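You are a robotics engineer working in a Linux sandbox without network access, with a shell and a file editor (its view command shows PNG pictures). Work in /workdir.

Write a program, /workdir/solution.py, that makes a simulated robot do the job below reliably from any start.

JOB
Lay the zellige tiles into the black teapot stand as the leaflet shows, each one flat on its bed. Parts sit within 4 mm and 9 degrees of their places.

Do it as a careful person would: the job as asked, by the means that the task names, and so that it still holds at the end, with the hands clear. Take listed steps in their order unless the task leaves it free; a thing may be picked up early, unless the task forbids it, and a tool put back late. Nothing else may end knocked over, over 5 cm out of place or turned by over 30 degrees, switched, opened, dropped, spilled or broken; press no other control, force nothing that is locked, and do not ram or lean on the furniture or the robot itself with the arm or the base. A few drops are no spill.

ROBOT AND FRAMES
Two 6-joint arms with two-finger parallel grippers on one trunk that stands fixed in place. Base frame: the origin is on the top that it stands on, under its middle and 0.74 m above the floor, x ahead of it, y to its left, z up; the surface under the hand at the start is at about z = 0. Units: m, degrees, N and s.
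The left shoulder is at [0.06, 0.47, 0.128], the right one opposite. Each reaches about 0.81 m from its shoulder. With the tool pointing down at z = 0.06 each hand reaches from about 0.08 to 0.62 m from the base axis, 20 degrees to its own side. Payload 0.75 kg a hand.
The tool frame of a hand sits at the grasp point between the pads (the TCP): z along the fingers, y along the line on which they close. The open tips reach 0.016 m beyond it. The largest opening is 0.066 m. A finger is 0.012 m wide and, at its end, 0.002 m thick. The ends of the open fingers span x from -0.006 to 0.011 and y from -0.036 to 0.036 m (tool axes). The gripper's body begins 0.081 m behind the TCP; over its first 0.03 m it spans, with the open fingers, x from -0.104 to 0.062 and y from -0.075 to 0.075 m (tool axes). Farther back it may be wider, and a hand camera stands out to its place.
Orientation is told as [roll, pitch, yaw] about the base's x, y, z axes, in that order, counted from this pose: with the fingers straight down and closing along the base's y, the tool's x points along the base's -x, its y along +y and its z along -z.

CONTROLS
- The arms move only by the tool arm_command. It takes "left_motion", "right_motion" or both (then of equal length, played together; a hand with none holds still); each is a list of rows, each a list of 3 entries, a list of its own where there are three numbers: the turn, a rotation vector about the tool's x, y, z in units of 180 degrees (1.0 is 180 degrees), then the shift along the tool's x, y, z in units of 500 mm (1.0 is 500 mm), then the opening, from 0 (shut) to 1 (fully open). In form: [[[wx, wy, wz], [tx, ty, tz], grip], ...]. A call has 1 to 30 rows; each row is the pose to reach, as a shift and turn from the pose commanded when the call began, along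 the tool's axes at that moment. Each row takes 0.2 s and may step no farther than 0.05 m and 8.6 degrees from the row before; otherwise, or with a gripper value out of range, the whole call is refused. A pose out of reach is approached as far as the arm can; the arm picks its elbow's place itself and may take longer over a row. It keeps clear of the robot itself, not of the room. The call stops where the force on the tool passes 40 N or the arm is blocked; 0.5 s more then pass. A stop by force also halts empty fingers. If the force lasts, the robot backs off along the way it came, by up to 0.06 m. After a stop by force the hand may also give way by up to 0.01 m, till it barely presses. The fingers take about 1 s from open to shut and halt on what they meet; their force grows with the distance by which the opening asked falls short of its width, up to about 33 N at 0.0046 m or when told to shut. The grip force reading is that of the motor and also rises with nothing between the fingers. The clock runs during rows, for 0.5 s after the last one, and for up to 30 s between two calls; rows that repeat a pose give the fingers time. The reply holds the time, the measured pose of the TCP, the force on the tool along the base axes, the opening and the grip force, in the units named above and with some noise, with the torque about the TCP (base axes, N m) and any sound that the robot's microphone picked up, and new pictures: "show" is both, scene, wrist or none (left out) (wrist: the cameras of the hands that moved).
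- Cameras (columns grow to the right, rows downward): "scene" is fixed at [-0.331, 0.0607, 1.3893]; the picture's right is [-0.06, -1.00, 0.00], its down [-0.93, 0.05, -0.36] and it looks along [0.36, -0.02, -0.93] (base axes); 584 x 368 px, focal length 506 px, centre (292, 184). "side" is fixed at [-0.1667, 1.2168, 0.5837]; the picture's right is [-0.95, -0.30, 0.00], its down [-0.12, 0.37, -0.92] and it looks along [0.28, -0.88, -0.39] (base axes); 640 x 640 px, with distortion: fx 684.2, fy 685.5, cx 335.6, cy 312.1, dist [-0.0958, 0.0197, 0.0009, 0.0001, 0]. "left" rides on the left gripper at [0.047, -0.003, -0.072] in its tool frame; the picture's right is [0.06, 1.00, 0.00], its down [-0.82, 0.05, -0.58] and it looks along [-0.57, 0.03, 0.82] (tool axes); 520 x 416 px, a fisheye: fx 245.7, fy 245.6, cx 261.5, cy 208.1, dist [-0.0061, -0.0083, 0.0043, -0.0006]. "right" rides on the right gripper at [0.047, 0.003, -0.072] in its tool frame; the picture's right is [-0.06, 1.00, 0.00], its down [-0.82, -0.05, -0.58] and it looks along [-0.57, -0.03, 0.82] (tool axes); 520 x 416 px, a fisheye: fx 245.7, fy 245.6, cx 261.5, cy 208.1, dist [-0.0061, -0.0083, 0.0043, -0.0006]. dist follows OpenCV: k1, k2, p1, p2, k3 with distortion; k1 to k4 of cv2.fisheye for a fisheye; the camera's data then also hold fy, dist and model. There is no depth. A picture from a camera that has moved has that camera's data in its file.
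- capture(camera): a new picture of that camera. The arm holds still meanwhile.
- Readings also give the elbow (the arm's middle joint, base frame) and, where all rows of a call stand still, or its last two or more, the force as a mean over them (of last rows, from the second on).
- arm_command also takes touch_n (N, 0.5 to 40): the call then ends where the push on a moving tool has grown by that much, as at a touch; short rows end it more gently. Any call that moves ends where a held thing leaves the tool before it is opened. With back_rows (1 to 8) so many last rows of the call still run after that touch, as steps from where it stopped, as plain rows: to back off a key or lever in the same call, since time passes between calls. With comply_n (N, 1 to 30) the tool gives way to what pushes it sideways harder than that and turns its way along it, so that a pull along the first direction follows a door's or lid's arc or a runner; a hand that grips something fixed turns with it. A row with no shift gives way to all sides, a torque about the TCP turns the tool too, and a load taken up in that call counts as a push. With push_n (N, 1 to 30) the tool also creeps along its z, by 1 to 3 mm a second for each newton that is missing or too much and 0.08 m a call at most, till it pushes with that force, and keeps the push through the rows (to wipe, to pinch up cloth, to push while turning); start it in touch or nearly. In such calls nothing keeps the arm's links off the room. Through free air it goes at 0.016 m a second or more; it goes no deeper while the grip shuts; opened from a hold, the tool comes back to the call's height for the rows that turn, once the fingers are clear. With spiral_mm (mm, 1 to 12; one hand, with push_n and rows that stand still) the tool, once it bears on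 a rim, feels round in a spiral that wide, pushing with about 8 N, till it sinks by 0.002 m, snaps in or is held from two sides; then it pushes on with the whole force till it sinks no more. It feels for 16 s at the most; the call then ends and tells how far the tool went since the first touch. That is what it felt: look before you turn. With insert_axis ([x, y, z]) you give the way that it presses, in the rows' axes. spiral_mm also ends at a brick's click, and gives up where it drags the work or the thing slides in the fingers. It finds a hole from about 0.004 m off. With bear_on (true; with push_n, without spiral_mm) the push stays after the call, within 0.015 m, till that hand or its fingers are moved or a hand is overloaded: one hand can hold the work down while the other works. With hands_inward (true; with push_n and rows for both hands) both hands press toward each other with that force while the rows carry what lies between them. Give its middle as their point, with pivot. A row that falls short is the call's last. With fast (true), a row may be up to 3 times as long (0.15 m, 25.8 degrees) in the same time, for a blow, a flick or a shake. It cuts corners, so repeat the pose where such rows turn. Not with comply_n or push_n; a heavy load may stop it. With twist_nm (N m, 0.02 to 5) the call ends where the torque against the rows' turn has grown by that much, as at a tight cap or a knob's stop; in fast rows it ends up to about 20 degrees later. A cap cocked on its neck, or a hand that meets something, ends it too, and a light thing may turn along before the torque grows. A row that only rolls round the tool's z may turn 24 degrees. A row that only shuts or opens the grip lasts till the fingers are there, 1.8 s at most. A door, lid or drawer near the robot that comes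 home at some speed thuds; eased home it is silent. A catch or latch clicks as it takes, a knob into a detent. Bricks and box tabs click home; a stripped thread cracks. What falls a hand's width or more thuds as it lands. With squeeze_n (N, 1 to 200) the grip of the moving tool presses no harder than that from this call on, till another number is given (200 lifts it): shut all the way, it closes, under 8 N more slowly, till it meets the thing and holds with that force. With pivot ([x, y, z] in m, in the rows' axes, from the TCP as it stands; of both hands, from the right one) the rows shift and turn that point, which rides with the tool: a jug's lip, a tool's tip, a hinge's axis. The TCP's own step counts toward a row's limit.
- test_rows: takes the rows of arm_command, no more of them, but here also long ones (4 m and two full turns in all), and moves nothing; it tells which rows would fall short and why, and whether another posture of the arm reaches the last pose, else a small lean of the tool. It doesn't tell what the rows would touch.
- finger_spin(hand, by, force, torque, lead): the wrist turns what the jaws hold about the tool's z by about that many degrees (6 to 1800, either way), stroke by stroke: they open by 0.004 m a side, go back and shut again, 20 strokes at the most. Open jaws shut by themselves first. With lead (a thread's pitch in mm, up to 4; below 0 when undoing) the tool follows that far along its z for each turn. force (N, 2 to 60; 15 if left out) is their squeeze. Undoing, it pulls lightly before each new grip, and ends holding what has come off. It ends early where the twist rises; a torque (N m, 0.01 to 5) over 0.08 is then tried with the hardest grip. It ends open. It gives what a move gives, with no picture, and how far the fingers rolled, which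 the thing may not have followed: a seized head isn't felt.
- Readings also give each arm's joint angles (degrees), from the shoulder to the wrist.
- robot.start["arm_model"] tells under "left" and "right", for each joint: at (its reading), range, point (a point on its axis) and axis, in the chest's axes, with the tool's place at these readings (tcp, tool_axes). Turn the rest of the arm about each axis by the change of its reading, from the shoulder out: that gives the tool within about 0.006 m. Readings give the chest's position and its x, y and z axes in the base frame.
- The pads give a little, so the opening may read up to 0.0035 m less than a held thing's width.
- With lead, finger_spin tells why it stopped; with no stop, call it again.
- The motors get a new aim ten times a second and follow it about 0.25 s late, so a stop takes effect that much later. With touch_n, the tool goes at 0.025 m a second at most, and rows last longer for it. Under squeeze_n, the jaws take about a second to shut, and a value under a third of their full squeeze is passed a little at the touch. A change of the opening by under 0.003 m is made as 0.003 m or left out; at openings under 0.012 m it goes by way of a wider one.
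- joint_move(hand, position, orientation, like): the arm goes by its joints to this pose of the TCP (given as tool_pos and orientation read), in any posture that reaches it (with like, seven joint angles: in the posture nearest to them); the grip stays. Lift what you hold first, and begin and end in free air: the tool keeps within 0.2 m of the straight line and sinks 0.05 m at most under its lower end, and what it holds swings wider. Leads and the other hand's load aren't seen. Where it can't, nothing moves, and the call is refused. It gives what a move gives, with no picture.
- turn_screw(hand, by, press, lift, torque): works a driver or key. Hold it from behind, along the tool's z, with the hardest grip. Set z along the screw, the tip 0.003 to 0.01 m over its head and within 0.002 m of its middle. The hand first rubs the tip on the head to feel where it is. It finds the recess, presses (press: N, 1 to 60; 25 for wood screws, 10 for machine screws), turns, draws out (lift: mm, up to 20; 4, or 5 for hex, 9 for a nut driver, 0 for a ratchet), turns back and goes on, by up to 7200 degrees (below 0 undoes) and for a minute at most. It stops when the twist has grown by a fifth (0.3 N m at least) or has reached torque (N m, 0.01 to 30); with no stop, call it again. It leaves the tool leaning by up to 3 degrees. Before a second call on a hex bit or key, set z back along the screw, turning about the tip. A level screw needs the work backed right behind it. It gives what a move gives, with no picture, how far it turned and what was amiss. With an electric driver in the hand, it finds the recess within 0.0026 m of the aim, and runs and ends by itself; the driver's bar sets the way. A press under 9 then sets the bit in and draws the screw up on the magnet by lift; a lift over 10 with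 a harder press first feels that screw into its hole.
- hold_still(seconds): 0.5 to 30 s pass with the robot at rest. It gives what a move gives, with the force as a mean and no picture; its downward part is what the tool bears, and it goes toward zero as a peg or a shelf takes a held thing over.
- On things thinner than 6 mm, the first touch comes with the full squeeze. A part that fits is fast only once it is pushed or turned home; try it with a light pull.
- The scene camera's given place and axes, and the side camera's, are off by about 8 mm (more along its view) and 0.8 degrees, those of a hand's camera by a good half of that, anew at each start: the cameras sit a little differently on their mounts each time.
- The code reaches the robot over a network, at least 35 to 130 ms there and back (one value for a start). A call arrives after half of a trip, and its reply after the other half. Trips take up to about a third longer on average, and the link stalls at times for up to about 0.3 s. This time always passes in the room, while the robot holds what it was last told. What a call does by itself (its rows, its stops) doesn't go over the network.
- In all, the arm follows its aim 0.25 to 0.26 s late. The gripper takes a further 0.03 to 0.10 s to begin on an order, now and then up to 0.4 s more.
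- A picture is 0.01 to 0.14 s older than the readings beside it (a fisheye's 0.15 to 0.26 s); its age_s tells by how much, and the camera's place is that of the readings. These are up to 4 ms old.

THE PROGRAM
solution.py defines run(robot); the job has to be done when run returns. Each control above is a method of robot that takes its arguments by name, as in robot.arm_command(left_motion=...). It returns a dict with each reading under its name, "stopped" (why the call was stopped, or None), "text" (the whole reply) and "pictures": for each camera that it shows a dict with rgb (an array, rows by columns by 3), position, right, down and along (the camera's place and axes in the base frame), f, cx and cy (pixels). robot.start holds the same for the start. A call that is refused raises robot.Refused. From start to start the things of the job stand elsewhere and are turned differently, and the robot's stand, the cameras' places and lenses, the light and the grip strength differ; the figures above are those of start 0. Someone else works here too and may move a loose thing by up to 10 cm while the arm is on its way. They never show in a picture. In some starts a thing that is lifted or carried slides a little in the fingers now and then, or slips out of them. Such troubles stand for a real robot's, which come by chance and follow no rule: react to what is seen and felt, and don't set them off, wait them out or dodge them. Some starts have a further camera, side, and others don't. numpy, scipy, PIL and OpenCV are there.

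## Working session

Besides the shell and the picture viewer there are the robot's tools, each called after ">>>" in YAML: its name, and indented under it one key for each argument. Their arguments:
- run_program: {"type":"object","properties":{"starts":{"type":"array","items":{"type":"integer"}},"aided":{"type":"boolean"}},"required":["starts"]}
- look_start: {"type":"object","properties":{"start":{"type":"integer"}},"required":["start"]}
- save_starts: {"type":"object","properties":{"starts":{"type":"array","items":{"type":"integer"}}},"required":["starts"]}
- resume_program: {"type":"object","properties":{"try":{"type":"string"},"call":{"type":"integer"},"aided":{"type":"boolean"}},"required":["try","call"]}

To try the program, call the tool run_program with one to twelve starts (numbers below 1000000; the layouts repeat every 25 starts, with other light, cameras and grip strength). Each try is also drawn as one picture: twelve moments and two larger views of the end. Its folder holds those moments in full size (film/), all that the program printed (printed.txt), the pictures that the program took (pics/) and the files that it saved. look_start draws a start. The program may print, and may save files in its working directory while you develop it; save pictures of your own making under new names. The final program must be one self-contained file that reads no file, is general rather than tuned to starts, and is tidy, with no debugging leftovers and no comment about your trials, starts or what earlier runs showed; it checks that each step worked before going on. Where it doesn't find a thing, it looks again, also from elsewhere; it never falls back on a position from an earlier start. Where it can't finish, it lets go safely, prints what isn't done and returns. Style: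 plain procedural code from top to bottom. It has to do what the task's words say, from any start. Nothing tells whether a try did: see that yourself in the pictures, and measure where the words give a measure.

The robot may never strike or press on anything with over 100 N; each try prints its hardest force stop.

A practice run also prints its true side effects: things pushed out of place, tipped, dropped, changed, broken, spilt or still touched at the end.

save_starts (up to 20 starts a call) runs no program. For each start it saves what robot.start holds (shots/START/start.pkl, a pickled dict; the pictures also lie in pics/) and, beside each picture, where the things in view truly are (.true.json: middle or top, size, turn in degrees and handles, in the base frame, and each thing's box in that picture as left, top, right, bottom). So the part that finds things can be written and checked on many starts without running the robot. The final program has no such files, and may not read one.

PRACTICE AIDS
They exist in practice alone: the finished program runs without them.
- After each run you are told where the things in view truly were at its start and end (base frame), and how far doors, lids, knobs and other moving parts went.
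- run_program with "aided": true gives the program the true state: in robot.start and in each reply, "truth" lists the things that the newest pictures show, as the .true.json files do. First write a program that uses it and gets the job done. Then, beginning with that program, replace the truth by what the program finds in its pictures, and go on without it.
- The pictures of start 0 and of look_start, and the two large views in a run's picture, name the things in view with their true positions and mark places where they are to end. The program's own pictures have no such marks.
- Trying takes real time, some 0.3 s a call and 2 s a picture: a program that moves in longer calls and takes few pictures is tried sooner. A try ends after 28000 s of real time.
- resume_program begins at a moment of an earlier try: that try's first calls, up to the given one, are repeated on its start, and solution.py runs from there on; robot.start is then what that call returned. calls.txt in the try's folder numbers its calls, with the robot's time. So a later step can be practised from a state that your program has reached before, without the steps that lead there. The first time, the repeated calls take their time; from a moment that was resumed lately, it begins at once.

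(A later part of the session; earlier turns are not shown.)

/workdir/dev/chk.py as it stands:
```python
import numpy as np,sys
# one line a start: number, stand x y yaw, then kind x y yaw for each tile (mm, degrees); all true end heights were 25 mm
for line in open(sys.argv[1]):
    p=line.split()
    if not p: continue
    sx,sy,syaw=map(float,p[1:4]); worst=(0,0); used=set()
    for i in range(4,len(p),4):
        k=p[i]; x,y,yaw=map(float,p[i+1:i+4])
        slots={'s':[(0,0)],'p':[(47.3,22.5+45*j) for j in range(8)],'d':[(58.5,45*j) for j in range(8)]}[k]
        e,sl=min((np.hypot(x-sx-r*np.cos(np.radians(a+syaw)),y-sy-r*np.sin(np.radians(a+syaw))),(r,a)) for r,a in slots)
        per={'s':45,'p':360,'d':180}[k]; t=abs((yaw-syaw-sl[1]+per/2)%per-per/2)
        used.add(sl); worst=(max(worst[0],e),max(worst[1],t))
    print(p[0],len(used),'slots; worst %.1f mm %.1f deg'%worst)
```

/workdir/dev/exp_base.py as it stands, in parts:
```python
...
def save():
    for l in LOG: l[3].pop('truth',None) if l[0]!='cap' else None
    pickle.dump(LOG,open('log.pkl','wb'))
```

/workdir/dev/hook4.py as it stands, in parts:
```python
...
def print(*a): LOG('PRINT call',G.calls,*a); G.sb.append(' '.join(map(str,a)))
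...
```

>>> run_program:
  starts: [300,302,304,306,307,309,311,313,315,317,319,323]

```text
start 300: the program ran to its end; ended at 867 s after 630 calls; force stops 0; side effects: none; picture: runs/038_start300/film.png
truly, at the start (base frame, m): teapot stand middle [0.285, 0.0, 0.013], turned -90.0 degrees; star tile middle [0.438, -0.079, 0.008], turned -84.0 degrees; petal tile middle [0.34, 0.157, 0.008], turned 12.0 degrees; diamond tile middle [0.329, 0.442, 0.008], turned -155.0 degrees; diamond tile middle [0.04, 0.104, 0.008], turned 96.0 degrees; petal tile middle [0.236, 0.193, 0.008], turned 141.0 degrees; diamond tile middle [0.433, -0.165, 0.008], turned 39.0 degrees; diamond tile middle [0.35, -0.266, 0.008], turned 125.0 degrees; diamond tile middle [0.477, 0.372, 0.008], turned -34.0 degrees; petal tile middle [0.294, -0.392, 0.008], turned 74.0 degrees; diamond tile middle [0.429, 0.135, 0.008], turned -133.0 degrees; petal tile middle [0.404, 0.241, 0.008], turned 132.0 degrees; diamond tile middle [0.138, -0.066, 0.008], turned 19.0 degrees; diamond tile middle [0.387, -0.335, 0.008], turned 129.0 degrees; petal tile middle [0.162, -0.373, 0.008], turned -113.0 degrees; petal tile middle [0.152, -0.313, 0.008], turned -15.0 degrees
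truly, at the end (base frame, m): teapot stand middle [0.285, 0.0, 0.013], turned -90.0 degrees; star tile middle [0.285, 0.0, 0.025], turned -90.0 degrees; petal tile middle [0.329, 0.019, 0.025], turned 23.0 degrees; diamond tile middle [0.244, 0.041, 0.025], turned 134.0 degrees; diamond tile middle [0.326, -0.042, 0.025], turned -45.0 degrees; petal tile middle [0.304, 0.043, 0.025], turned 68.0 degrees; diamond tile middle [0.226, 0.0, 0.025], turned 0.0 degrees; diamond tile middle [0.285, -0.06, 0.025], turned 90.0 degrees; diamond tile middle [0.327, 0.042, 0.025], turned -135.0 degrees; petal tile middle [0.329, -0.018, 0.025], turned -22.0 degrees; diamond tile middle [0.343, -0.001, 0.025], turned -180.0 degrees; petal tile middle [0.267, 0.045, 0.025], turned 113.0 degrees; diamond tile middle [0.285, 0.06, 0.025], turned 90.0 degrees; diamond tile middle [0.244, -0.041, 0.025], turned -135.0 degrees; petal tile middle [0.267, -0.044, 0.025], turned -112.0 degrees; petal tile middle [0.24, -0.018, 0.025], turned -157.0 degrees
All tiles are laid and seated.

start 302: the program ran to its end; ended at 1061 s after 714 calls; force stops 0; side effects: none; picture: runs/038_start302/film.png
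truly, at the start (base frame, m): teapot stand middle [0.285, 0.0, 0.013], turned -90.0 degrees; star tile middle [0.276, -0.221, 0.008], turned 91.0 degrees; petal tile middle [0.298, 0.162, 0.008], turned 24.0 degrees; diamond tile middle [0.168, -0.141, 0.008], turned -8.0 degrees; diamond tile middle [0.199, 0.322, 0.008], turned -31.0 degrees; petal tile middle [0.179, 0.145, 0.008], turned 50.0 degrees; diamond tile middle [0.432, -0.436, 0.008], turned -158.0 degrees; diamond tile middle [0.228, -0.33, 0.008], turned -127.0 degrees; diamond tile middle [0.338, 0.364, 0.008], turned 74.0 degrees; petal tile middle [0.092, -0.102, 0.008], turned -69.0 degrees; diamond tile middle [0.432, -0.007, 0.008], turned -132.0 degrees; petal tile middle [0.16, 0.241, 0.008], turned -154.0 degrees; diamond tile middle [0.388, -0.206, 0.008], turned -68.0 degrees; diamond tile middle [0.294, -0.348, 0.008], turned -113.0 degrees; petal tile middle [0.354, -0.135, 0.008], turned -16.0 degrees; petal tile middle [0.323, -0.505, 0.008], turned -150.0 degrees
truly, at the end (base frame, m): teapot stand middle [0.285, 0.0, 0.013], turned -90.0 degrees; star tile middle [0.285, 0.0, 0.025], turned 135.0 degrees; petal tile middle [0.328, 0.018, 0.025], turned 23.0 degrees; diamond tile middle [0.228, 0.0, 0.025], turned -1.0 degrees; diamond tile middle [0.244, 0.042, 0.025], turned -43.0 degrees; petal tile middle [0.242, 0.018, 0.025], turned 158.0 degrees; diamond tile middle [0.243, -0.043, 0.025], turned -134.0 degrees; diamond tile middle [0.343, 0.0, 0.025], turned 179.0 degrees; diamond tile middle [0.285, 0.057, 0.025], turned 89.0 degrees; petal tile middle [0.303, 0.045, 0.025], turned 68.0 degrees; diamond tile middle [0.326, 0.041, 0.025], turned -134.0 degrees; petal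 tile middle [0.267, 0.043, 0.025], turned 113.0 degrees; diamond tile middle [0.326, -0.041, 0.025], turned -44.0 degrees; diamond tile middle [0.285, -0.058, 0.025], turned -89.0 degrees; petal tile middle [0.329, -0.019, 0.025], turned -23.0 degrees; petal tile middle [0.243, -0.018, 0.025], turned -157.0 degrees
Setback: the star tile does not seem to be seated.
All tiles are laid and seated.

start 304: the program ran to its end; ended at 1032 s after 688 calls; force stops 0; side effects: none; picture: runs/038_start304/film.png
truly, at the start (base frame, m): teapot stand middle [0.285, 0.1, 0.013], turned -90.0 degrees; star tile middle [0.137, -0.053, 0.008], turned 5.0 degrees; petal tile middle [0.267, 0.279, 0.008], turned 21.0 degrees; diamond tile middle [0.373, 0.578, 0.008], turned 118.0 degrees; diamond tile middle [0.553, 0.5, 0.008], turned 53.0 degrees; petal tile middle [0.057, 0.131, 0.008], turned 104.0 degrees; diamond tile middle [0.336, -0.303, 0.008], turned 67.0 degrees; diamond tile middle [0.45, -0.266, 0.008], turned -85.0 degrees; diamond tile middle [0.376, 0.256, 0.008], turned -140.0 degrees; petal tile middle [0.458, -0.175, 0.008], turned 44.0 degrees; diamond tile middle [0.169, 0.378, 0.008], turned -169.0 degrees; petal tile middle [0.215, 0.605, 0.008], turned 150.0 degrees; diamond tile middle [0.366, -0.158, 0.008], turned 52.0 degrees; diamond tile middle [0.061, -0.123, 0.008], turned 94.0 degrees; petal tile middle [0.282, -0.21, 0.008], turned -147.0 degrees; petal tile middle [0.235, -0.124, 0.008], turned -41.0 degrees
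truly, at the end (base frame, m): teapot stand middle [0.285, 0.1, 0.013], turned -90.0 degrees; star tile middle [0.286, 0.1, 0.025], turned -1.0 degrees; petal tile middle [0.304, 0.055, 0.025], turned -67.0 degrees; diamond tile middle [0.285, 0.158, 0.025], turned 90.0 degrees; diamond tile middle [0.328, 0.058, 0.025], turned -44.0 degrees; petal tile middle [0.241, 0.119, 0.025], turned 157.0 degrees; diamond tile middle [0.284, 0.04, 0.025], turned 91.0 degrees; diamond tile middle [0.243, 0.059, 0.025], turned -135.0 degrees; diamond tile middle [0.244, 0.141, 0.025], turned 136.0 degrees; petal tile middle [0.303, 0.143, 0.025], turned 67.0 degrees; diamond tile middle [0.326, 0.141, 0.025], turned -133.0 degrees; petal tile middle [0.329, 0.119, 0.025], turned 23.0 degrees; diamond tile middle [0.226, 0.1, 0.025], turned -2.0 degrees; diamond tile middle [0.341, 0.101, 0.025], turned -179.0 degrees; petal tile middle [0.266, 0.056, 0.025], turned -113.0 degrees; petal tile middle [0.267, 0.143, 0.025], turned 112.0 degrees
Setback: the white tile is not where it was.
All tiles are laid and seated.

start 306: the program ran to its end; ended at 963 s after 656 calls; force stops 0; side effects: none; picture: runs/038_start306/film.png
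truly, at the start (base frame, m): teapot stand middle [0.29, -0.104, 0.013], turned -91.0 degrees; star tile middle [0.094, -0.18, 0.008], turned 38.0 degrees; petal tile middle [0.287, 0.292, 0.008], turned 104.0 degrees; diamond tile middle [0.116, 0.142, 0.008], turned 78.0 degrees; diamond tile middle [0.466, 0.291, 0.008], turned 115.0 degrees; petal tile middle [0.279, 0.095, 0.008], turned -85.0 degrees; diamond tile middle [0.262, -0.467, 0.008], turned -32.0 degrees; diamond tile middle [0.169, -0.265, 0.008], turned 139.0 degrees; diamond tile middle [0.445, -0.111, 0.008], turned 15.0 degrees; petal tile middle [0.441, -0.48, 0.008], turned -98.0 degrees; diamond tile middle [0.401, 0.187, 0.008], turned 172.0 degrees; petal tile middle [0.104, 0.327, 0.008], turned 108.0 degrees; diamond tile middle [0.354, -0.288, 0.008], turned 148.0 degrees; diamond tile middle [0.103, -0.313, 0.008], turned 94.0 degrees; petal tile middle [0.22, -0.585, 0.008], turned -58.0 degrees; petal tile middle [0.258, -0.32, 0.008], turned 127.0 degrees
truly, at the end (base frame, m): teapot stand middle [0.29, -0.104, 0.013], turned -91.0 degrees; star tile middle [0.291, -0.104, 0.025], turned -2.0 degrees; petal tile middle [0.272, -0.06, 0.025], turned 112.0 degrees; diamond tile middle [0.29, -0.163, 0.025], turned -91.0 degrees; diamond tile middle [0.248, -0.063, 0.025], turned 136.0 degrees; petal tile middle [0.248, -0.086, 0.025], turned 159.0 degrees; diamond tile middle [0.348, -0.105, 0.025], turned -1.0 degrees; diamond tile middle [0.29, -0.045, 0.025], turned 90.0 degrees; diamond tile middle [0.247, -0.146, 0.025], turned 44.0 degrees; petal tile middle [0.273, -0.147, 0.025], turned -117.0 degrees; diamond tile middle [0.331, -0.147, 0.025], turned 134.0 degrees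; petal tile middle [0.308, -0.147, 0.025], turned -69.0 degrees; diamond tile middle [0.333, -0.063, 0.025], turned -136.0 degrees; diamond tile middle [0.232, -0.104, 0.025], turned 0.0 degrees; petal tile middle [0.309, -0.062, 0.025], turned 66.0 degrees; petal tile middle [0.335, -0.086, 0.025], turned 21.0 degrees
All tiles are laid and seated.

start 307: the program ran to its end; ended at 877 s after 612 calls; force stops 0; side effects: none; picture: runs/038_start307/film.png
truly, at the start (base frame, m): teapot stand middle [0.274, 0.027, 0.013], turned -88.0 degrees; star tile middle [0.301, -0.396, 0.008], turned 147.0 degrees; petal tile middle [0.188, 0.413, 0.008], turned 57.0 degrees; diamond tile middle [0.453, 0.206, 0.008], turned 41.0 degrees; diamond tile middle [0.265, 0.321, 0.008], turned -21.0 degrees; petal tile middle [0.339, 0.53, 0.008], turned -111.0 degrees; diamond tile middle [0.276, -0.511, 0.008], turned -128.0 degrees; diamond tile middle [0.483, -0.413, 0.008], turned -27.0 degrees; diamond tile middle [0.456, 0.309, 0.008], turned -71.0 degrees; petal tile middle [0.199, -0.145, 0.008], turned -30.0 degrees; diamond tile middle [0.383, 0.269, 0.008], turned -134.0 degrees; petal tile middle [0.176, 0.265, 0.008], turned -137.0 degrees; diamond tile middle [0.435, -0.088, 0.008], turned -98.0 degrees; diamond tile middle [0.095, 0.05, 0.008], turned 115.0 degrees; petal tile middle [0.148, -0.326, 0.008], turned 173.0 degrees; petal tile middle [0.42, -0.443, 0.008], turned -85.0 degrees
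truly, at the end (base frame, m): teapot stand middle [0.274, 0.027, 0.013], turned -88.0 degrees; star tile middle [0.274, 0.027, 0.025], turned -177.0 degrees; petal tile middle [0.316, 0.047, 0.025], turned 26.0 degrees; diamond tile middle [0.314, 0.07, 0.025], turned 46.0 degrees; diamond tile middle [0.232, 0.066, 0.025], turned -42.0 degrees; petal tile middle [0.229, 0.043, 0.025], turned 160.0 degrees; diamond tile middle [0.276, -0.032, 0.025], turned -87.0 degrees; diamond tile middle [0.217, 0.024, 0.025], turned 3.0 degrees; diamond tile middle [0.272, 0.085, 0.025], turned -87.0 degrees; petal tile middle [0.258, -0.018, 0.025], turned -110.0 degrees; diamond tile middle [0.332, 0.029, 0.025], turned -176.0 degrees; petal tile middle [0.292, -0.016, 0.025], turned -68.0 degrees; diamond tile middle [0.235, -0.017, 0.025], turned -133.0 degrees; diamond tile middle [0.319, -0.014, 0.025], turned 134.0 degrees; petal tile middle [0.318, 0.01, 0.025], turned -20.0 degrees; petal tile middle [0.232, 0.006, 0.025], turned -155.0 degrees
All tiles are laid and seated.

start 309: the program ran to its end; ended at 1072 s after 720 calls; force stops 0; side effects: none; picture: runs/038_start309/film.png
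truly, at the start (base frame, m): teapot stand middle [0.285, 0.1, 0.013], turned -90.0 degrees; star tile middle [0.144, -0.149, 0.008], turned 141.0 degrees; petal tile middle [0.377, 0.601, 0.008], turned -104.0 degrees; diamond tile middle [0.127, 0.161, 0.008], turned -41.0 degrees; diamond tile middle [0.308, 0.248, 0.008], turned -131.0 degrees; petal tile middle [0.387, 0.27, 0.008], turned -140.0 degrees; diamond tile middle [0.332, -0.364, 0.008], turned 164.0 degrees; diamond tile middle [0.464, 0.183, 0.008], turned -16.0 degrees; diamond tile middle [0.131, 0.303, 0.008], turned -56.0 degrees; petal tile middle [0.244, -0.087, 0.008], turned -118.0 degrees; diamond tile middle [0.565, 0.45, 0.008], turned -98.0 degrees; petal tile middle [0.416, 0.347, 0.008], turned -167.0 degrees; diamond tile middle [0.35, -0.045, 0.008], turned -9.0 degrees; diamond tile middle [0.26, -0.269, 0.008], turned 86.0 degrees; petal tile middle [0.087, -0.243, 0.008], turned 138.0 degrees; petal tile middle [0.333, -0.287, 0.008], turned -147.0 degrees
truly, at the end (base frame, m): teapot stand middle [0.285, 0.1, 0.013], turned -90.0 degrees; star tile middle [0.284, 0.1, 0.025], turned 136.0 degrees; petal tile middle [0.241, 0.083, 0.025], turned -157.0 degrees; diamond tile middle [0.326, 0.058, 0.025], turned -45.0 degrees; diamond tile middle [0.245, 0.143, 0.025], turned 136.0 degrees; petal tile middle [0.241, 0.119, 0.025], turned 157.0 degrees; diamond tile middle [0.284, 0.042, 0.025], turned -92.0 degrees; diamond tile middle [0.286, 0.158, 0.025], turned 89.0 degrees; diamond tile middle [0.342, 0.1, 0.025], turned 1.0 degrees; petal tile middle [0.267, 0.056, 0.025], turned -113.0 degrees; diamond tile middle [0.227, 0.101, 0.025], turned 179.0 degrees; petal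 tile middle [0.267, 0.144, 0.025], turned 113.0 degrees; diamond tile middle [0.325, 0.142, 0.025], turned 45.0 degrees; diamond tile middle [0.243, 0.059, 0.025], turned 46.0 degrees; petal tile middle [0.303, 0.144, 0.025], turned 67.0 degrees; petal tile middle [0.328, 0.119, 0.025], turned 22.0 degrees
Setback: the star tile does not seem to be seated.
Setback: the blue tile is not where it was.
All tiles are laid and seated.

start 311: the program ran to its end; ended at 841 s after 617 calls; force stops 0; side effects: none; picture: runs/038_start311/film.png
truly, at the start (base frame, m): teapot stand middle [0.31, -0.029, 0.013], turned -95.0 degrees; star tile middle [0.444, -0.214, 0.008], turned -172.0 degrees; petal tile middle [0.299, 0.231, 0.008], turned -130.0 degrees; diamond tile middle [0.404, 0.328, 0.008], turned -32.0 degrees; diamond tile middle [0.142, -0.041, 0.008], turned -125.0 degrees; petal tile middle [0.267, 0.435, 0.008], turned -65.0 degrees; diamond tile middle [0.575, -0.323, 0.008], turned -147.0 degrees; diamond tile middle [0.043, -0.17, 0.008], turned 167.0 degrees; diamond tile middle [0.31, 0.371, 0.008], turned 23.0 degrees; petal tile middle [0.204, -0.189, 0.008], turned 174.0 degrees; diamond tile middle [0.454, 0.145, 0.008], turned -73.0 degrees; petal tile middle [0.454, 0.483, 0.008], turned -145.0 degrees; diamond tile middle [0.408, -0.398, 0.008], turned -10.0 degrees; diamond tile middle [0.123, -0.244, 0.008], turned 31.0 degrees; petal tile middle [0.32, -0.368, 0.008], turned -85.0 degrees; petal tile middle [0.287, -0.204, 0.008], turned -83.0 degrees
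truly, at the end (base frame, m): teapot stand middle [0.31, -0.029, 0.013], turned -95.0 degrees; star tile middle [0.309, -0.029, 0.025], turned 175.0 degrees; petal tile middle [0.355, -0.015, 0.025], turned 19.0 degrees; diamond tile middle [0.314, 0.03, 0.025], turned -95.0 degrees; diamond tile middle [0.368, -0.033, 0.025], turned 174.0 degrees; petal tile middle [0.269, -0.006, 0.025], turned 153.0 degrees; diamond tile middle [0.251, -0.024, 0.025], turned 176.0 degrees; diamond tile middle [0.349, -0.075, 0.025], turned 130.0 degrees; diamond tile middle [0.272, 0.017, 0.025], turned -51.0 degrees; petal tile middle [0.352, -0.051, 0.025], turned -28.0 degrees; diamond tile middle [0.355, 0.008, 0.025], turned -139.0 degrees; petal tile middle [0.295, 0.016, 0.025], turned 108.0 degrees; diamond tile middle [0.265, -0.066, 0.025], turned 39.0 degrees; diamond tile middle [0.304, -0.087, 0.025], turned 85.0 degrees; petal tile middle [0.287, -0.071, 0.025], turned -117.0 degrees; petal tile middle [0.265, -0.043, 0.025], turned -163.0 degrees
All tiles are laid and seated.

start 313: the program ran to its end; ended at 1036 s after 708 calls; force stops 0; side effects: none; picture: runs/038_start313/film.png
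truly, at the start (base frame, m): teapot stand middle [0.333, -0.002, 0.013], turned -73.0 degrees; star tile middle [0.142, 0.1, 0.008], turned 67.0 degrees; petal tile middle [0.248, 0.256, 0.008], turned -106.0 degrees; diamond tile middle [0.152, 0.306, 0.008], turned 28.0 degrees; diamond tile middle [0.324, 0.255, 0.008], turned 13.0 degrees; petal tile middle [0.076, 0.18, 0.008], turned -164.0 degrees; diamond tile middle [0.357, -0.35, 0.008], turned -107.0 degrees; diamond tile middle [0.078, -0.345, 0.008], turned 152.0 degrees; diamond tile middle [0.466, 0.224, 0.008], turned 27.0 degrees; petal tile middle [0.13, -0.003, 0.008], turned 107.0 degrees; diamond tile middle [0.185, 0.212, 0.008], turned 165.0 degrees; petal tile middle [0.548, 0.407, 0.008], turned 126.0 degrees; diamond tile middle [0.319, -0.184, 0.008], turned -174.0 degrees; diamond tile middle [0.194, -0.322, 0.008], turned -115.0 degrees; petal tile middle [0.3, -0.322, 0.008], turned -28.0 degrees; petal tile middle [0.226, -0.198, 0.008], turned -79.0 degrees
truly, at the end (base frame, m): teapot stand middle [0.333, -0.002, 0.013], turned -73.0 degrees; star tile middle [0.334, -0.003, 0.025], turned 108.0 degrees; petal tile middle [0.37, 0.028, 0.025], turned 39.0 degrees; diamond tile middle [0.388, 0.014, 0.025], turned 15.0 degrees; diamond tile middle [0.282, 0.025, 0.025], turned -28.0 degrees; petal tile middle [0.286, 0.004, 0.025], turned 174.0 degrees; diamond tile middle [0.306, -0.054, 0.025], turned -117.0 degrees; diamond tile middle [0.384, -0.031, 0.025], turned 152.0 degrees; diamond tile middle [0.362, 0.049, 0.025], turned -118.0 degrees; petal tile middle [0.338, 0.045, 0.025], turned 84.0 degrees; diamond tile middle [0.315, 0.055, 0.025], turned 106.0 degrees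; petal tile middle [0.302, 0.034, 0.025], turned 130.0 degrees; diamond tile middle [0.277, -0.021, 0.025], turned -164.0 degrees; diamond tile middle [0.35, -0.057, 0.025], turned -73.0 degrees; petal tile middle [0.33, -0.05, 0.025], turned -96.0 degrees; petal tile middle [0.297, -0.032, 0.025], turned -141.0 degrees
Setback: the green tile is not where it was.
Setback: the white tile sits badly in the fingers.
Setback: the right arm has no clear way.
Setback: the right arm has no clear way.
Setback: the right arm has no clear way.
All tiles are laid and seated.

start 315: the program ran to its end; ended at 1020 s after 666 calls; force stops 0; side effects: none; picture: runs/038_start315/film.png
truly, at the start (base frame, m): teapot stand middle [0.285, 0.1, 0.013], turned -90.0 degrees; star tile middle [0.092, -0.265, 0.008], turned -31.0 degrees; petal tile middle [0.378, 0.476, 0.008], turned -174.0 degrees; diamond tile middle [0.295, 0.371, 0.008], turned 3.0 degrees; diamond tile middle [0.212, 0.363, 0.008], turned -129.0 degrees; petal tile middle [0.415, 0.263, 0.008], turned 172.0 degrees; diamond tile middle [0.381, -0.276, 0.008], turned -43.0 degrees; diamond tile middle [0.108, 0.093, 0.008], turned -95.0 degrees; diamond tile middle [0.242, 0.423, 0.008], turned 11.0 degrees; petal tile middle [0.515, -0.171, 0.008], turned 93.0 degrees; diamond tile middle [0.105, 0.271, 0.008], turned 77.0 degrees; petal tile middle [0.313, 0.447, 0.008], turned -83.0 degrees; diamond tile middle [0.385, -0.159, 0.008], turned -45.0 degrees; diamond tile middle [0.401, -0.045, 0.008], turned 149.0 degrees; petal tile middle [0.343, -0.357, 0.008], turned -171.0 degrees; petal tile middle [0.221, -0.064, 0.008], turned -47.0 degrees
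truly, at the end (base frame, m): teapot stand middle [0.285, 0.1, 0.013], turned -90.0 degrees; star tile middle [0.285, 0.101, 0.025], turned 0.0 degrees; petal tile middle [0.267, 0.144, 0.025], turned 111.0 degrees; diamond tile middle [0.245, 0.142, 0.025], turned -45.0 degrees; diamond tile middle [0.344, 0.1, 0.025], turned 0.0 degrees; petal tile middle [0.328, 0.083, 0.025], turned -22.0 degrees; diamond tile middle [0.245, 0.059, 0.025], turned 47.0 degrees; diamond tile middle [0.285, 0.04, 0.025], turned -91.0 degrees; diamond tile middle [0.326, 0.059, 0.025], turned -45.0 degrees; petal tile middle [0.303, 0.145, 0.025], turned 68.0 degrees; diamond tile middle [0.284, 0.159, 0.025], turned 90.0 degrees; petal tile middle [0.328, 0.119, 0.025], turned 25.0 degrees; diamond tile middle [0.227, 0.101, 0.025], turned 0.0 degrees; diamond tile middle [0.326, 0.142, 0.025], turned -136.0 degrees; petal tile middle [0.266, 0.056, 0.025], turned -112.0 degrees; petal tile middle [0.302, 0.058, 0.025], turned -68.0 degrees
Setback: the white tile is not where it was.
All tiles are laid and seated.

start 317: the program ran to its end; ended at 921 s after 648 calls; force stops 0; side effects: none; picture: runs/038_start317/film.png
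truly, at the start (base frame, m): teapot stand middle [0.286, -0.106, 0.013], turned -90.0 degrees; star tile middle [0.237, -0.541, 0.008], turned 38.0 degrees; petal tile middle [0.483, 0.27, 0.008], turned 144.0 degrees; diamond tile middle [0.347, -0.28, 0.008], turned -103.0 degrees; diamond tile middle [0.246, 0.053, 0.008], turned 130.0 degrees; petal tile middle [0.365, 0.405, 0.008], turned 53.0 degrees; diamond tile middle [0.523, -0.424, 0.008], turned 114.0 degrees; diamond tile middle [0.106, -0.099, 0.008], turned 5.0 degrees; diamond tile middle [0.235, 0.135, 0.008], turned -40.0 degrees; petal tile middle [0.225, -0.259, 0.008], turned 174.0 degrees; diamond tile middle [0.342, 0.08, 0.008], turned 32.0 degrees; petal tile middle [0.275, 0.355, 0.008], turned -10.0 degrees; diamond tile middle [0.425, -0.034, 0.008], turned -108.0 degrees; diamond tile middle [0.456, -0.24, 0.008], turned -167.0 degrees; petal tile middle [0.375, -0.534, 0.008], turned -19.0 degrees; petal tile middle [0.243, -0.453, 0.008], turned -126.0 degrees
truly, at the end (base frame, m): teapot stand middle [0.286, -0.106, 0.013], turned -90.0 degrees; star tile middle [0.286, -0.106, 0.025], turned 90.0 degrees; petal tile middle [0.305, -0.149, 0.025], turned -68.0 degrees; diamond tile middle [0.287, -0.048, 0.025], turned -90.0 degrees; diamond tile middle [0.286, -0.164, 0.025], turned 90.0 degrees; petal tile middle [0.242, -0.088, 0.025], turned 157.0 degrees; diamond tile middle [0.345, -0.106, 0.025], turned 179.0 degrees; diamond tile middle [0.246, -0.147, 0.025], turned 46.0 degrees; diamond tile middle [0.228, -0.107, 0.025], turned -180.0 degrees; petal tile middle [0.269, -0.148, 0.025], turned -112.0 degrees; diamond tile middle [0.328, -0.149, 0.025], turned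 -46.0 degrees; petal tile middle [0.269, -0.062, 0.025], turned 113.0 degrees; diamond tile middle [0.244, -0.065, 0.025], turned -45.0 degrees; diamond tile middle [0.328, -0.065, 0.025], turned -134.0 degrees; petal tile middle [0.305, -0.061, 0.025], turned 67.0 degrees; petal tile middle [0.33, -0.089, 0.025], turned 23.0 degrees
Setback: the white tile is not where it was.
All tiles are laid and seated.

start 319: the program ran to its end; ended at 932 s after 621 calls; force stops 0; side effects: none; picture: runs/038_start319/film.png
truly, at the start (base frame, m): teapot stand middle [0.277, -0.004, 0.013], turned -93.0 degrees; star tile middle [0.32, -0.202, 0.008], turned -81.0 degrees; petal tile middle [0.26, 0.524, 0.008], turned -118.0 degrees; diamond tile middle [0.429, -0.048, 0.008], turned -99.0 degrees; diamond tile middle [0.218, 0.241, 0.008], turned 168.0 degrees; petal tile middle [0.333, 0.238, 0.008], turned 74.0 degrees; diamond tile middle [0.311, -0.296, 0.008], turned 130.0 degrees; diamond tile middle [0.245, 0.147, 0.008], turned -155.0 degrees; diamond tile middle [0.222, 0.382, 0.008], turned 58.0 degrees; petal tile middle [0.398, -0.416, 0.008], turned 90.0 degrees; diamond tile middle [0.308, 0.45, 0.008], turned -83.0 degrees; petal tile middle [0.192, 0.299, 0.008], turned 92.0 degrees; diamond tile middle [0.407, -0.213, 0.008], turned 159.0 degrees; diamond tile middle [0.417, -0.52, 0.008], turned -78.0 degrees; petal tile middle [0.218, -0.184, 0.008], turned 78.0 degrees; petal tile middle [0.09, -0.249, 0.008], turned -90.0 degrees
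truly, at the end (base frame, m): teapot stand middle [0.277, -0.004, 0.013], turned -93.0 degrees; star tile middle [0.277, -0.003, 0.025], turned -46.0 degrees; petal tile middle [0.261, 0.042, 0.025], turned 109.0 degrees; diamond tile middle [0.318, -0.048, 0.025], turned -48.0 degrees; diamond tile middle [0.219, 0.0, 0.025], turned 179.0 degrees; petal tile middle [0.296, 0.04, 0.025], turned 65.0 degrees; diamond tile middle [0.274, -0.064, 0.025], turned 88.0 degrees; diamond tile middle [0.239, 0.04, 0.025], turned 133.0 degrees; diamond tile middle [0.321, 0.035, 0.025], turned -140.0 degrees; petal tile middle [0.257, -0.048, 0.025], turned -115.0 degrees; diamond tile middle [0.279, 0.054, 0.025], turned -92.0 degrees; petal tile middle [0.231, -0.021, 0.025], turned -161.0 degrees; diamond tile middle [0.335, -0.007, 0.025], turned 177.0 degrees; diamond tile middle [0.235, -0.044, 0.025], turned 43.0 degrees; petal tile middle [0.235, 0.017, 0.025], turned 154.0 degrees; petal tile middle [0.293, -0.049, 0.025], turned -70.0 degrees
All tiles are laid and seated.

start 323: the program ran to its end; ended at 2306 s after 1393 calls; force stops 0; side effects: none; picture: runs/038_start323/film.png
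truly, at the start (base frame, m): teapot stand middle [0.253, -0.011, 0.013], turned 49.0 degrees; star tile middle [0.183, -0.328, 0.008], turned -174.0 degrees; petal tile middle [0.059, 0.308, 0.008], turned -93.0 degrees; diamond tile middle [0.409, 0.288, 0.008], turned 124.0 degrees; diamond tile middle [0.107, 0.234, 0.008], turned -100.0 degrees; petal tile middle [0.269, 0.204, 0.008], turned 4.0 degrees; diamond tile middle [0.362, -0.456, 0.008], turned -139.0 degrees; diamond tile middle [0.349, -0.33, 0.008], turned -33.0 degrees; diamond tile middle [0.322, 0.37, 0.008], turned 132.0 degrees; petal tile middle [0.217, -0.464, 0.008], turned -77.0 degrees; diamond tile middle [0.234, 0.443, 0.008], turned -166.0 degrees; petal tile middle [0.334, 0.454, 0.008], turned 81.0 degrees; diamond tile middle [0.302, -0.531, 0.008], turned -10.0 degrees; diamond tile middle [0.189, -0.233, 0.008], turned -172.0 degrees; petal tile middle [0.015, -0.214, 0.008], turned -110.0 degrees; petal tile middle [0.444, -0.367, 0.008], turned -43.0 degrees
truly, at the end (base frame, m): teapot stand middle [0.253, -0.011, 0.013], turned 49.0 degrees; star tile middle [0.253, -0.01, 0.025], turned -177.0 degrees; petal tile middle [0.275, -0.054, 0.025], turned -64.0 degrees; diamond tile middle [0.291, 0.034, 0.025], turned 50.0 degrees; diamond tile middle [0.209, 0.029, 0.025], turned -40.0 degrees; petal tile middle [0.209, 0.004, 0.025], turned 162.0 degrees; diamond tile middle [0.257, -0.069, 0.025], turned -86.0 degrees; diamond tile middle [0.194, -0.015, 0.025], turned 4.0 degrees; diamond tile middle [0.215, -0.055, 0.025], turned 49.0 degrees; petal tile middle [0.298, -0.026, 0.025], turned -18.0 degrees; diamond tile middle [0.248, 0.047, 0.025], turned 94.0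 degrees; petal tile middle [0.232, 0.032, 0.025], turned 117.0 degrees; diamond tile middle [0.312, -0.007, 0.025], turned 4.0 degrees; diamond tile middle [0.298, -0.05, 0.025], turned 140.0 degrees; petal tile middle [0.24, -0.056, 0.025], turned -108.0 degrees; petal tile middle [0.21, -0.032, 0.025], turned -153.0 degrees
Setback: the blue tile is not where it was.
Setback: the green tile does not go down into its slot.
Setback: the star tile does not seem to be seated.
Setback: the white tile is not where it was.
Setback: the white tile is not where it was.
Setback: the white tile lies where no hand can get at it.
Setback: the left hand cannot get at the white tile.
Setback: the left arm has no clear way.
Setback: the white tile is not where it was.
Setback: the blue tile is not where it was.
Setback: the blue tile is not where it was.
All tiles are laid and seated.
```

```bash
cd /workdir/dev; cat > r38.txt <<'E'
300 285 0 -90 s 285 0 -90 p 329 19 23 d 244 41 134 d 326 -42 -45 p 304 43 68 d 226 0 0 d 285 -60 90 d 327 42 -135 p 329 -18 -22 d 343 -1 -180 p 267 45 113 d 285 60 90 d 244 -41 -135 p 267 -44 -112 p 240 -18 -157
302 285 0 -90 s 285 0 135 p 328 18 23 d 228 0 -1 d 244 42 -43 p 242 18 158 d 243 -43 -134 d 343 0 179 d 285 57 89 p 303 45 68 d 326 41 -134 p 267 43 113 d 326 -41 -44 d 285 -58 -89 p 329 -19 -23 p 243 -18 -157
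304 285 100 -90 s 286 100 -1 p 304 55 -67 d 285 158 90 d 328 58 -44 p 241 119 157 d 284 40 91 d 243 59 -135 d 244 141 136 p 303 143 67 d 326 141 -133 p 329 119 23 d 226 100 -2 d 341 101 -179 p 266 56 -113 p 267 143 112
306 290 -104 -91 s 291 -104 -2 p 272 -60 112 d 290 -163 -91 d 248 -63 136 p 248 -86 159 d 348 -105 -1 d 290 -45 90 d 247 -146 44 p 273 -147 -117 d 331 -147 134 p 308 -147 -69 d 333 -63 -136 d 232 -104 0 p 309 -62 66 p 335 -86 21
307 274 27 -88 s 274 27 -177 p 316 47 26 d 314 70 46 d 232 66 -42 p 229 43 160 d 276 -32 -87 d 217 24 3 d 272 85 -87 p 258 -18 -110 d 332 29 -176 p 292 -16 -68 d 235 -17 -133 d 319 -14 134 p 318 10 -20 p 232 6 -155
309 285 100 -90 s 284 100 136 p 241 83 -157 d 326 58 -45 d 245 143 136 p 241 119 157 d 284 42 -92 d 286 158 89 d 342 100 1 p 267 56 -113 d 227 101 179 p 267 144 113 d 325 142 45 d 243 59 46 p 303 144 67 p 328 119 22
311 310 -29 -95 s 309 -29 175 p 355 -15 19 d 314 30 -95 d 368 -33 174 p 269 -6 153 d 251 -24 176 d 349 -75 130 d 272 17 -51 p 352 -51 -28 d 355 8 -139 p 295 16 108 d 265 -66 39 d 304 -87 85 p 287 -71 -117 p 265 -43 -163
313 333 -2 -73 s 334 -3 108 p 370 28 39 d 388 14 15 d 282 25 -28 p 286 4 174 d 306 -54 -117 d 384 -31 152 d 362 49 -118 p 338 45 84 d 315 55 106 p 302 34 130 d 277 -21 -164 d 350 -57 -73 p 330 -50 -96 p 297 -32 -141
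315 285 100 -90 s 285 101 0 p 267 144 111 d 245 142 -45 d 344 100 0 p 328 83 -22 d 245 59 47 d 285 40 -91 d 326 59 -45 p 303 145 68 d 284 159 90 p 328 119 25 d 227 101 0 d 326 142 -136 p 266 56 -112 p 302 58 -68
317 286 -106 -90 s 286 -106 90 p 305 -149 -68 d 287 -48 -90 d 286 -164 90 p 242 -88 157 d 345 -106 179 d 246 -147 46 d 228 -107 -180 p 269 -148 -112 d 328 -149 -46 p 269 -62 113 d 244 -65 -45 d 328 -65 -134 p 305 -61 67 p 330 -89 23
319 277 -4 -93 s 277 -3 -46 p 261 42 109 d 318 -48 -48 d 219 0 179 p 296 40 65 d 274 -64 88 d 239 40 133 d 321 35 -140 p 257 -48 -115 d 279 54 -92 p 231 -21 -161 d 335 -7 177 d 235 -44 43 p 235 17 154 p 293 -49 -70
323 253 -11 49 s 253 -10 -177 p 275 -54 -64 d 291 34 50 d 209 29 -40 p 209 4 162 d 257 -69 -86 d 194 -15 4 d 215 -55 49 p 298 -26 -18 d 248 47 94 p 232 32 117 d 312 -7 4 d 298 -50 140 p 240 -56 -108 p 210 -32 -153
E
python chk.py r38.txt; cd ..; python - <<'E'
from PIL import Image, ImageDraw
import glob
ds=sorted(glob.glob('runs/038_*'))
W=Image.new('RGB',(4*400,3*400))
for i,d in enumerate(ds):
    f=sorted(glob.glob(d+'/pics/*.png'),key=lambda f:int(f.split('/')[-1].split('_')[0]))[-3]
    im=Image.open(f).convert('RGB').crop((160,50,360,250)).resize((400,400),Image.LANCZOS); ImageDraw.Draw(im).text((4,4),d[-3:]+' '+f.split('/')[-1],fill=(255,255,0))
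    W.paste(im,((i%4)*400,(i//4)*400))
W.save('dev/v.png')
E
ls runs/038_start323/pics | wc -l
```

```text
300 15 slots; worst 1.5 mm 1.0 deg
302 15 slots; worst 1.8 mm 2.0 deg
304 15 slots; worst 2.7 mm 2.0 deg
306 15 slots; worst 1.9 mm 3.5 deg
307 15 slots; worst 2.5 mm 3.0 deg
309 15 slots; worst 2.1 mm 2.0 deg
311 15 slots; worst 1.8 mm 1.5 deg
313 15 slots; worst 1.9 mm 2.0 deg
315 15 slots; worst 2.0 mm 2.5 deg
317 15 slots; worst 2.0 mm 1.0 deg
319 15 slots; worst 1.9 mm 2.0 deg
323 15 slots; worst 2.0 mm 1.0 deg
564
```

View /workdir/dev/v.png

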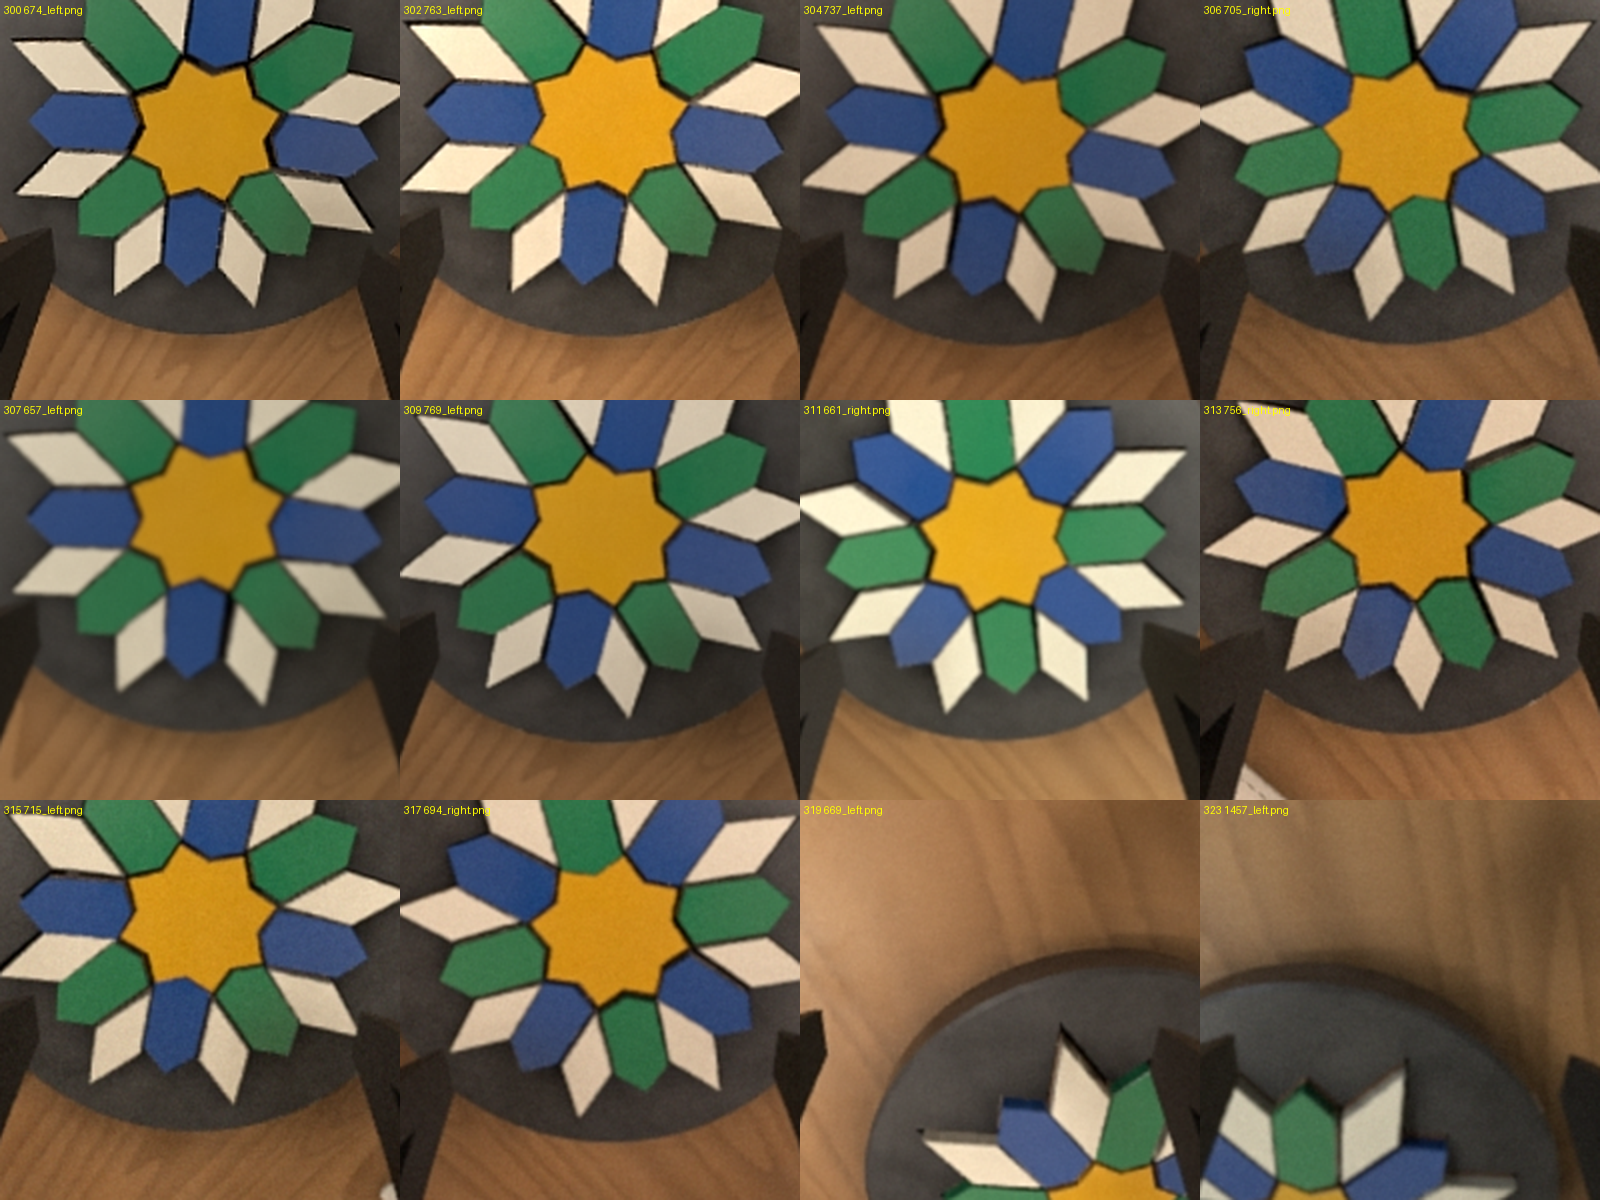

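View /workdir/runs/038_start323/film.png

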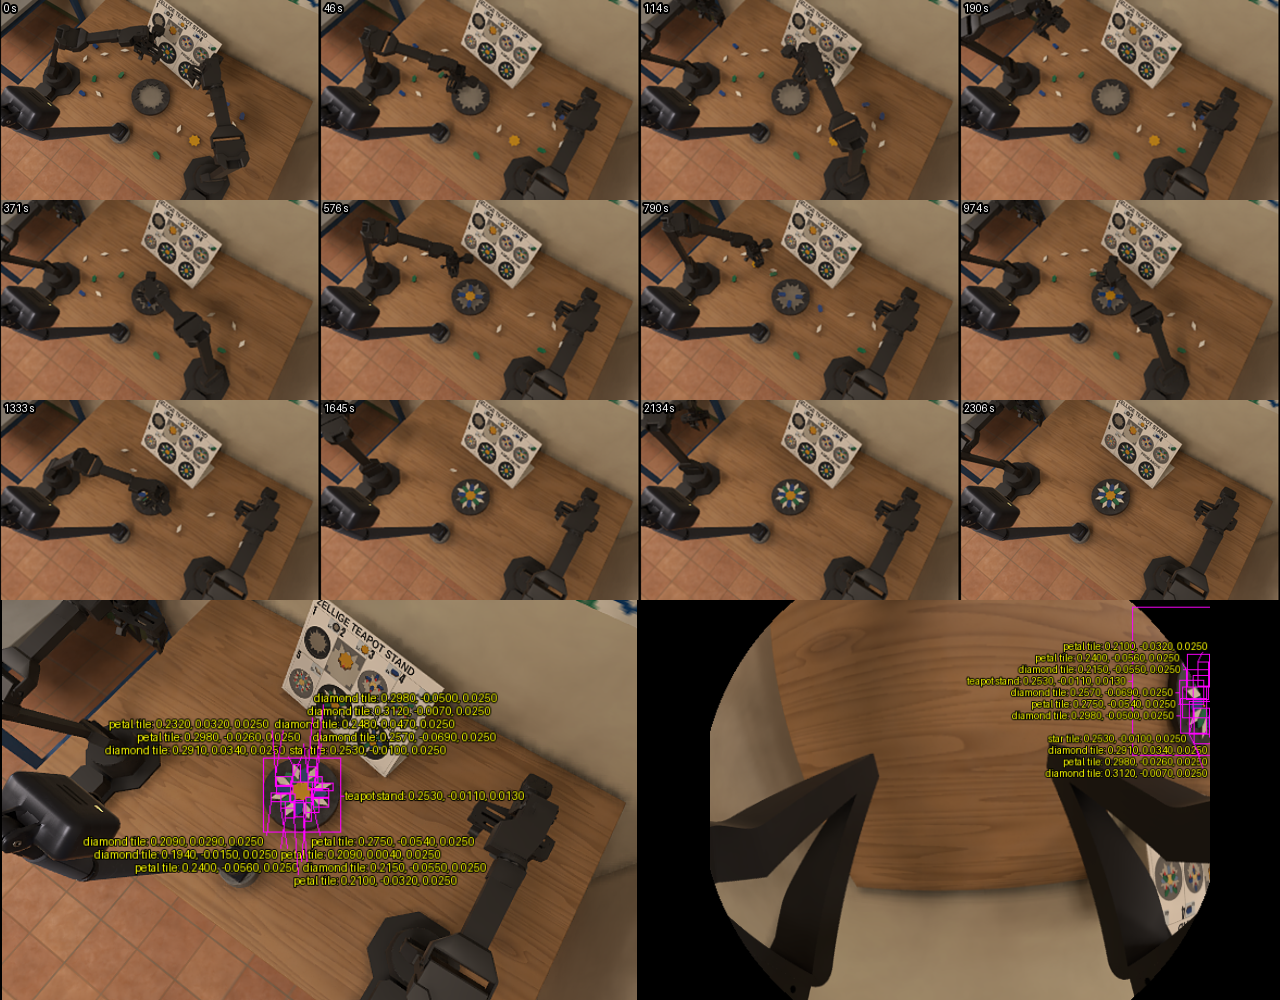

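```bash
cd /workdir; cat > dev/mo2.py <<'E'
import sys,glob
from PIL import Image, ImageDraw
def files(d): return sorted(glob.glob(f'/workdir/runs/{d}/pics/*.png'),key=lambda f:int(f.split('/')[-1].split('_')[0]))
def mont(fs,cols,w,crop=None,out='/workdir/dev/v.png'):
    ims=[]
    for f in fs:
        im=Image.open(f).convert('RGB')
        if crop and 'scene' not in f: im=im.crop(crop)
        im=im.resize((w,int(w*im.height/im.width)),Image.LANCZOS); ImageDraw.Draw(im).text((4,4),f.split('/')[3][-3:]+' '+f.split('/')[-1][:-4],fill=(255,255,0)); ims.append(im)
    h=max(i.height for i in ims); W=Image.new('RGB',(cols*w,-(-len(ims)//cols)*h))
    for i,im in enumerate(ims): W.paste(im,((i%cols)*w,(i//cols)*h))
    W.save(out)
def rng(d,a,b): return [f for f in files(d) if a<=int(f.split('/')[-1].split('_')[0])<=b]
E
cd dev; python - <<'E'
from mo2 import *
for d in ('038_start302','038_start309','038_start323'): print(d,[f.split('/')[-1][:-4] for f in files(d)][18:42])
mont(files('038_start302')[25:37]+files('038_start309')[25:37],6,290,(110,30,410,290))
E
```

```text
038_start302 ['060_right', '065_scene', '068_left', '072_left', '076_left', '082_right', '085_right', '089_right', '093_right', '096_right', '100_right', '104_right', '112_right', '119_right', '121_right', '138_right', '146_right', '152_left', '155_left', '158_left', '162_left', '165_left', '168_left', '195_left']
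038_start309 ['059_right', '064_scene', '067_left', '071_left', '075_left', '081_right', '084_right', '088_right', '092_right', '095_right', '099_right', '102_right', '110_right', '119_right', '121_right', '142_right', '149_right', '155_left', '159_left', '162_left', '165_left', '169_left', '172_left', '175_left']
038_start323 ['060_right', '065_scene', '068_left', '072_left', '076_left', '082_right', '085_right', '089_right', '093_right', '096_right', '100_right', '104_right', '110_left', '113_left', '117_left', '120_left', '126_left', '129_left', '133_left', '139_right', '142_right', '145_right', '154_right', '157_right']
```

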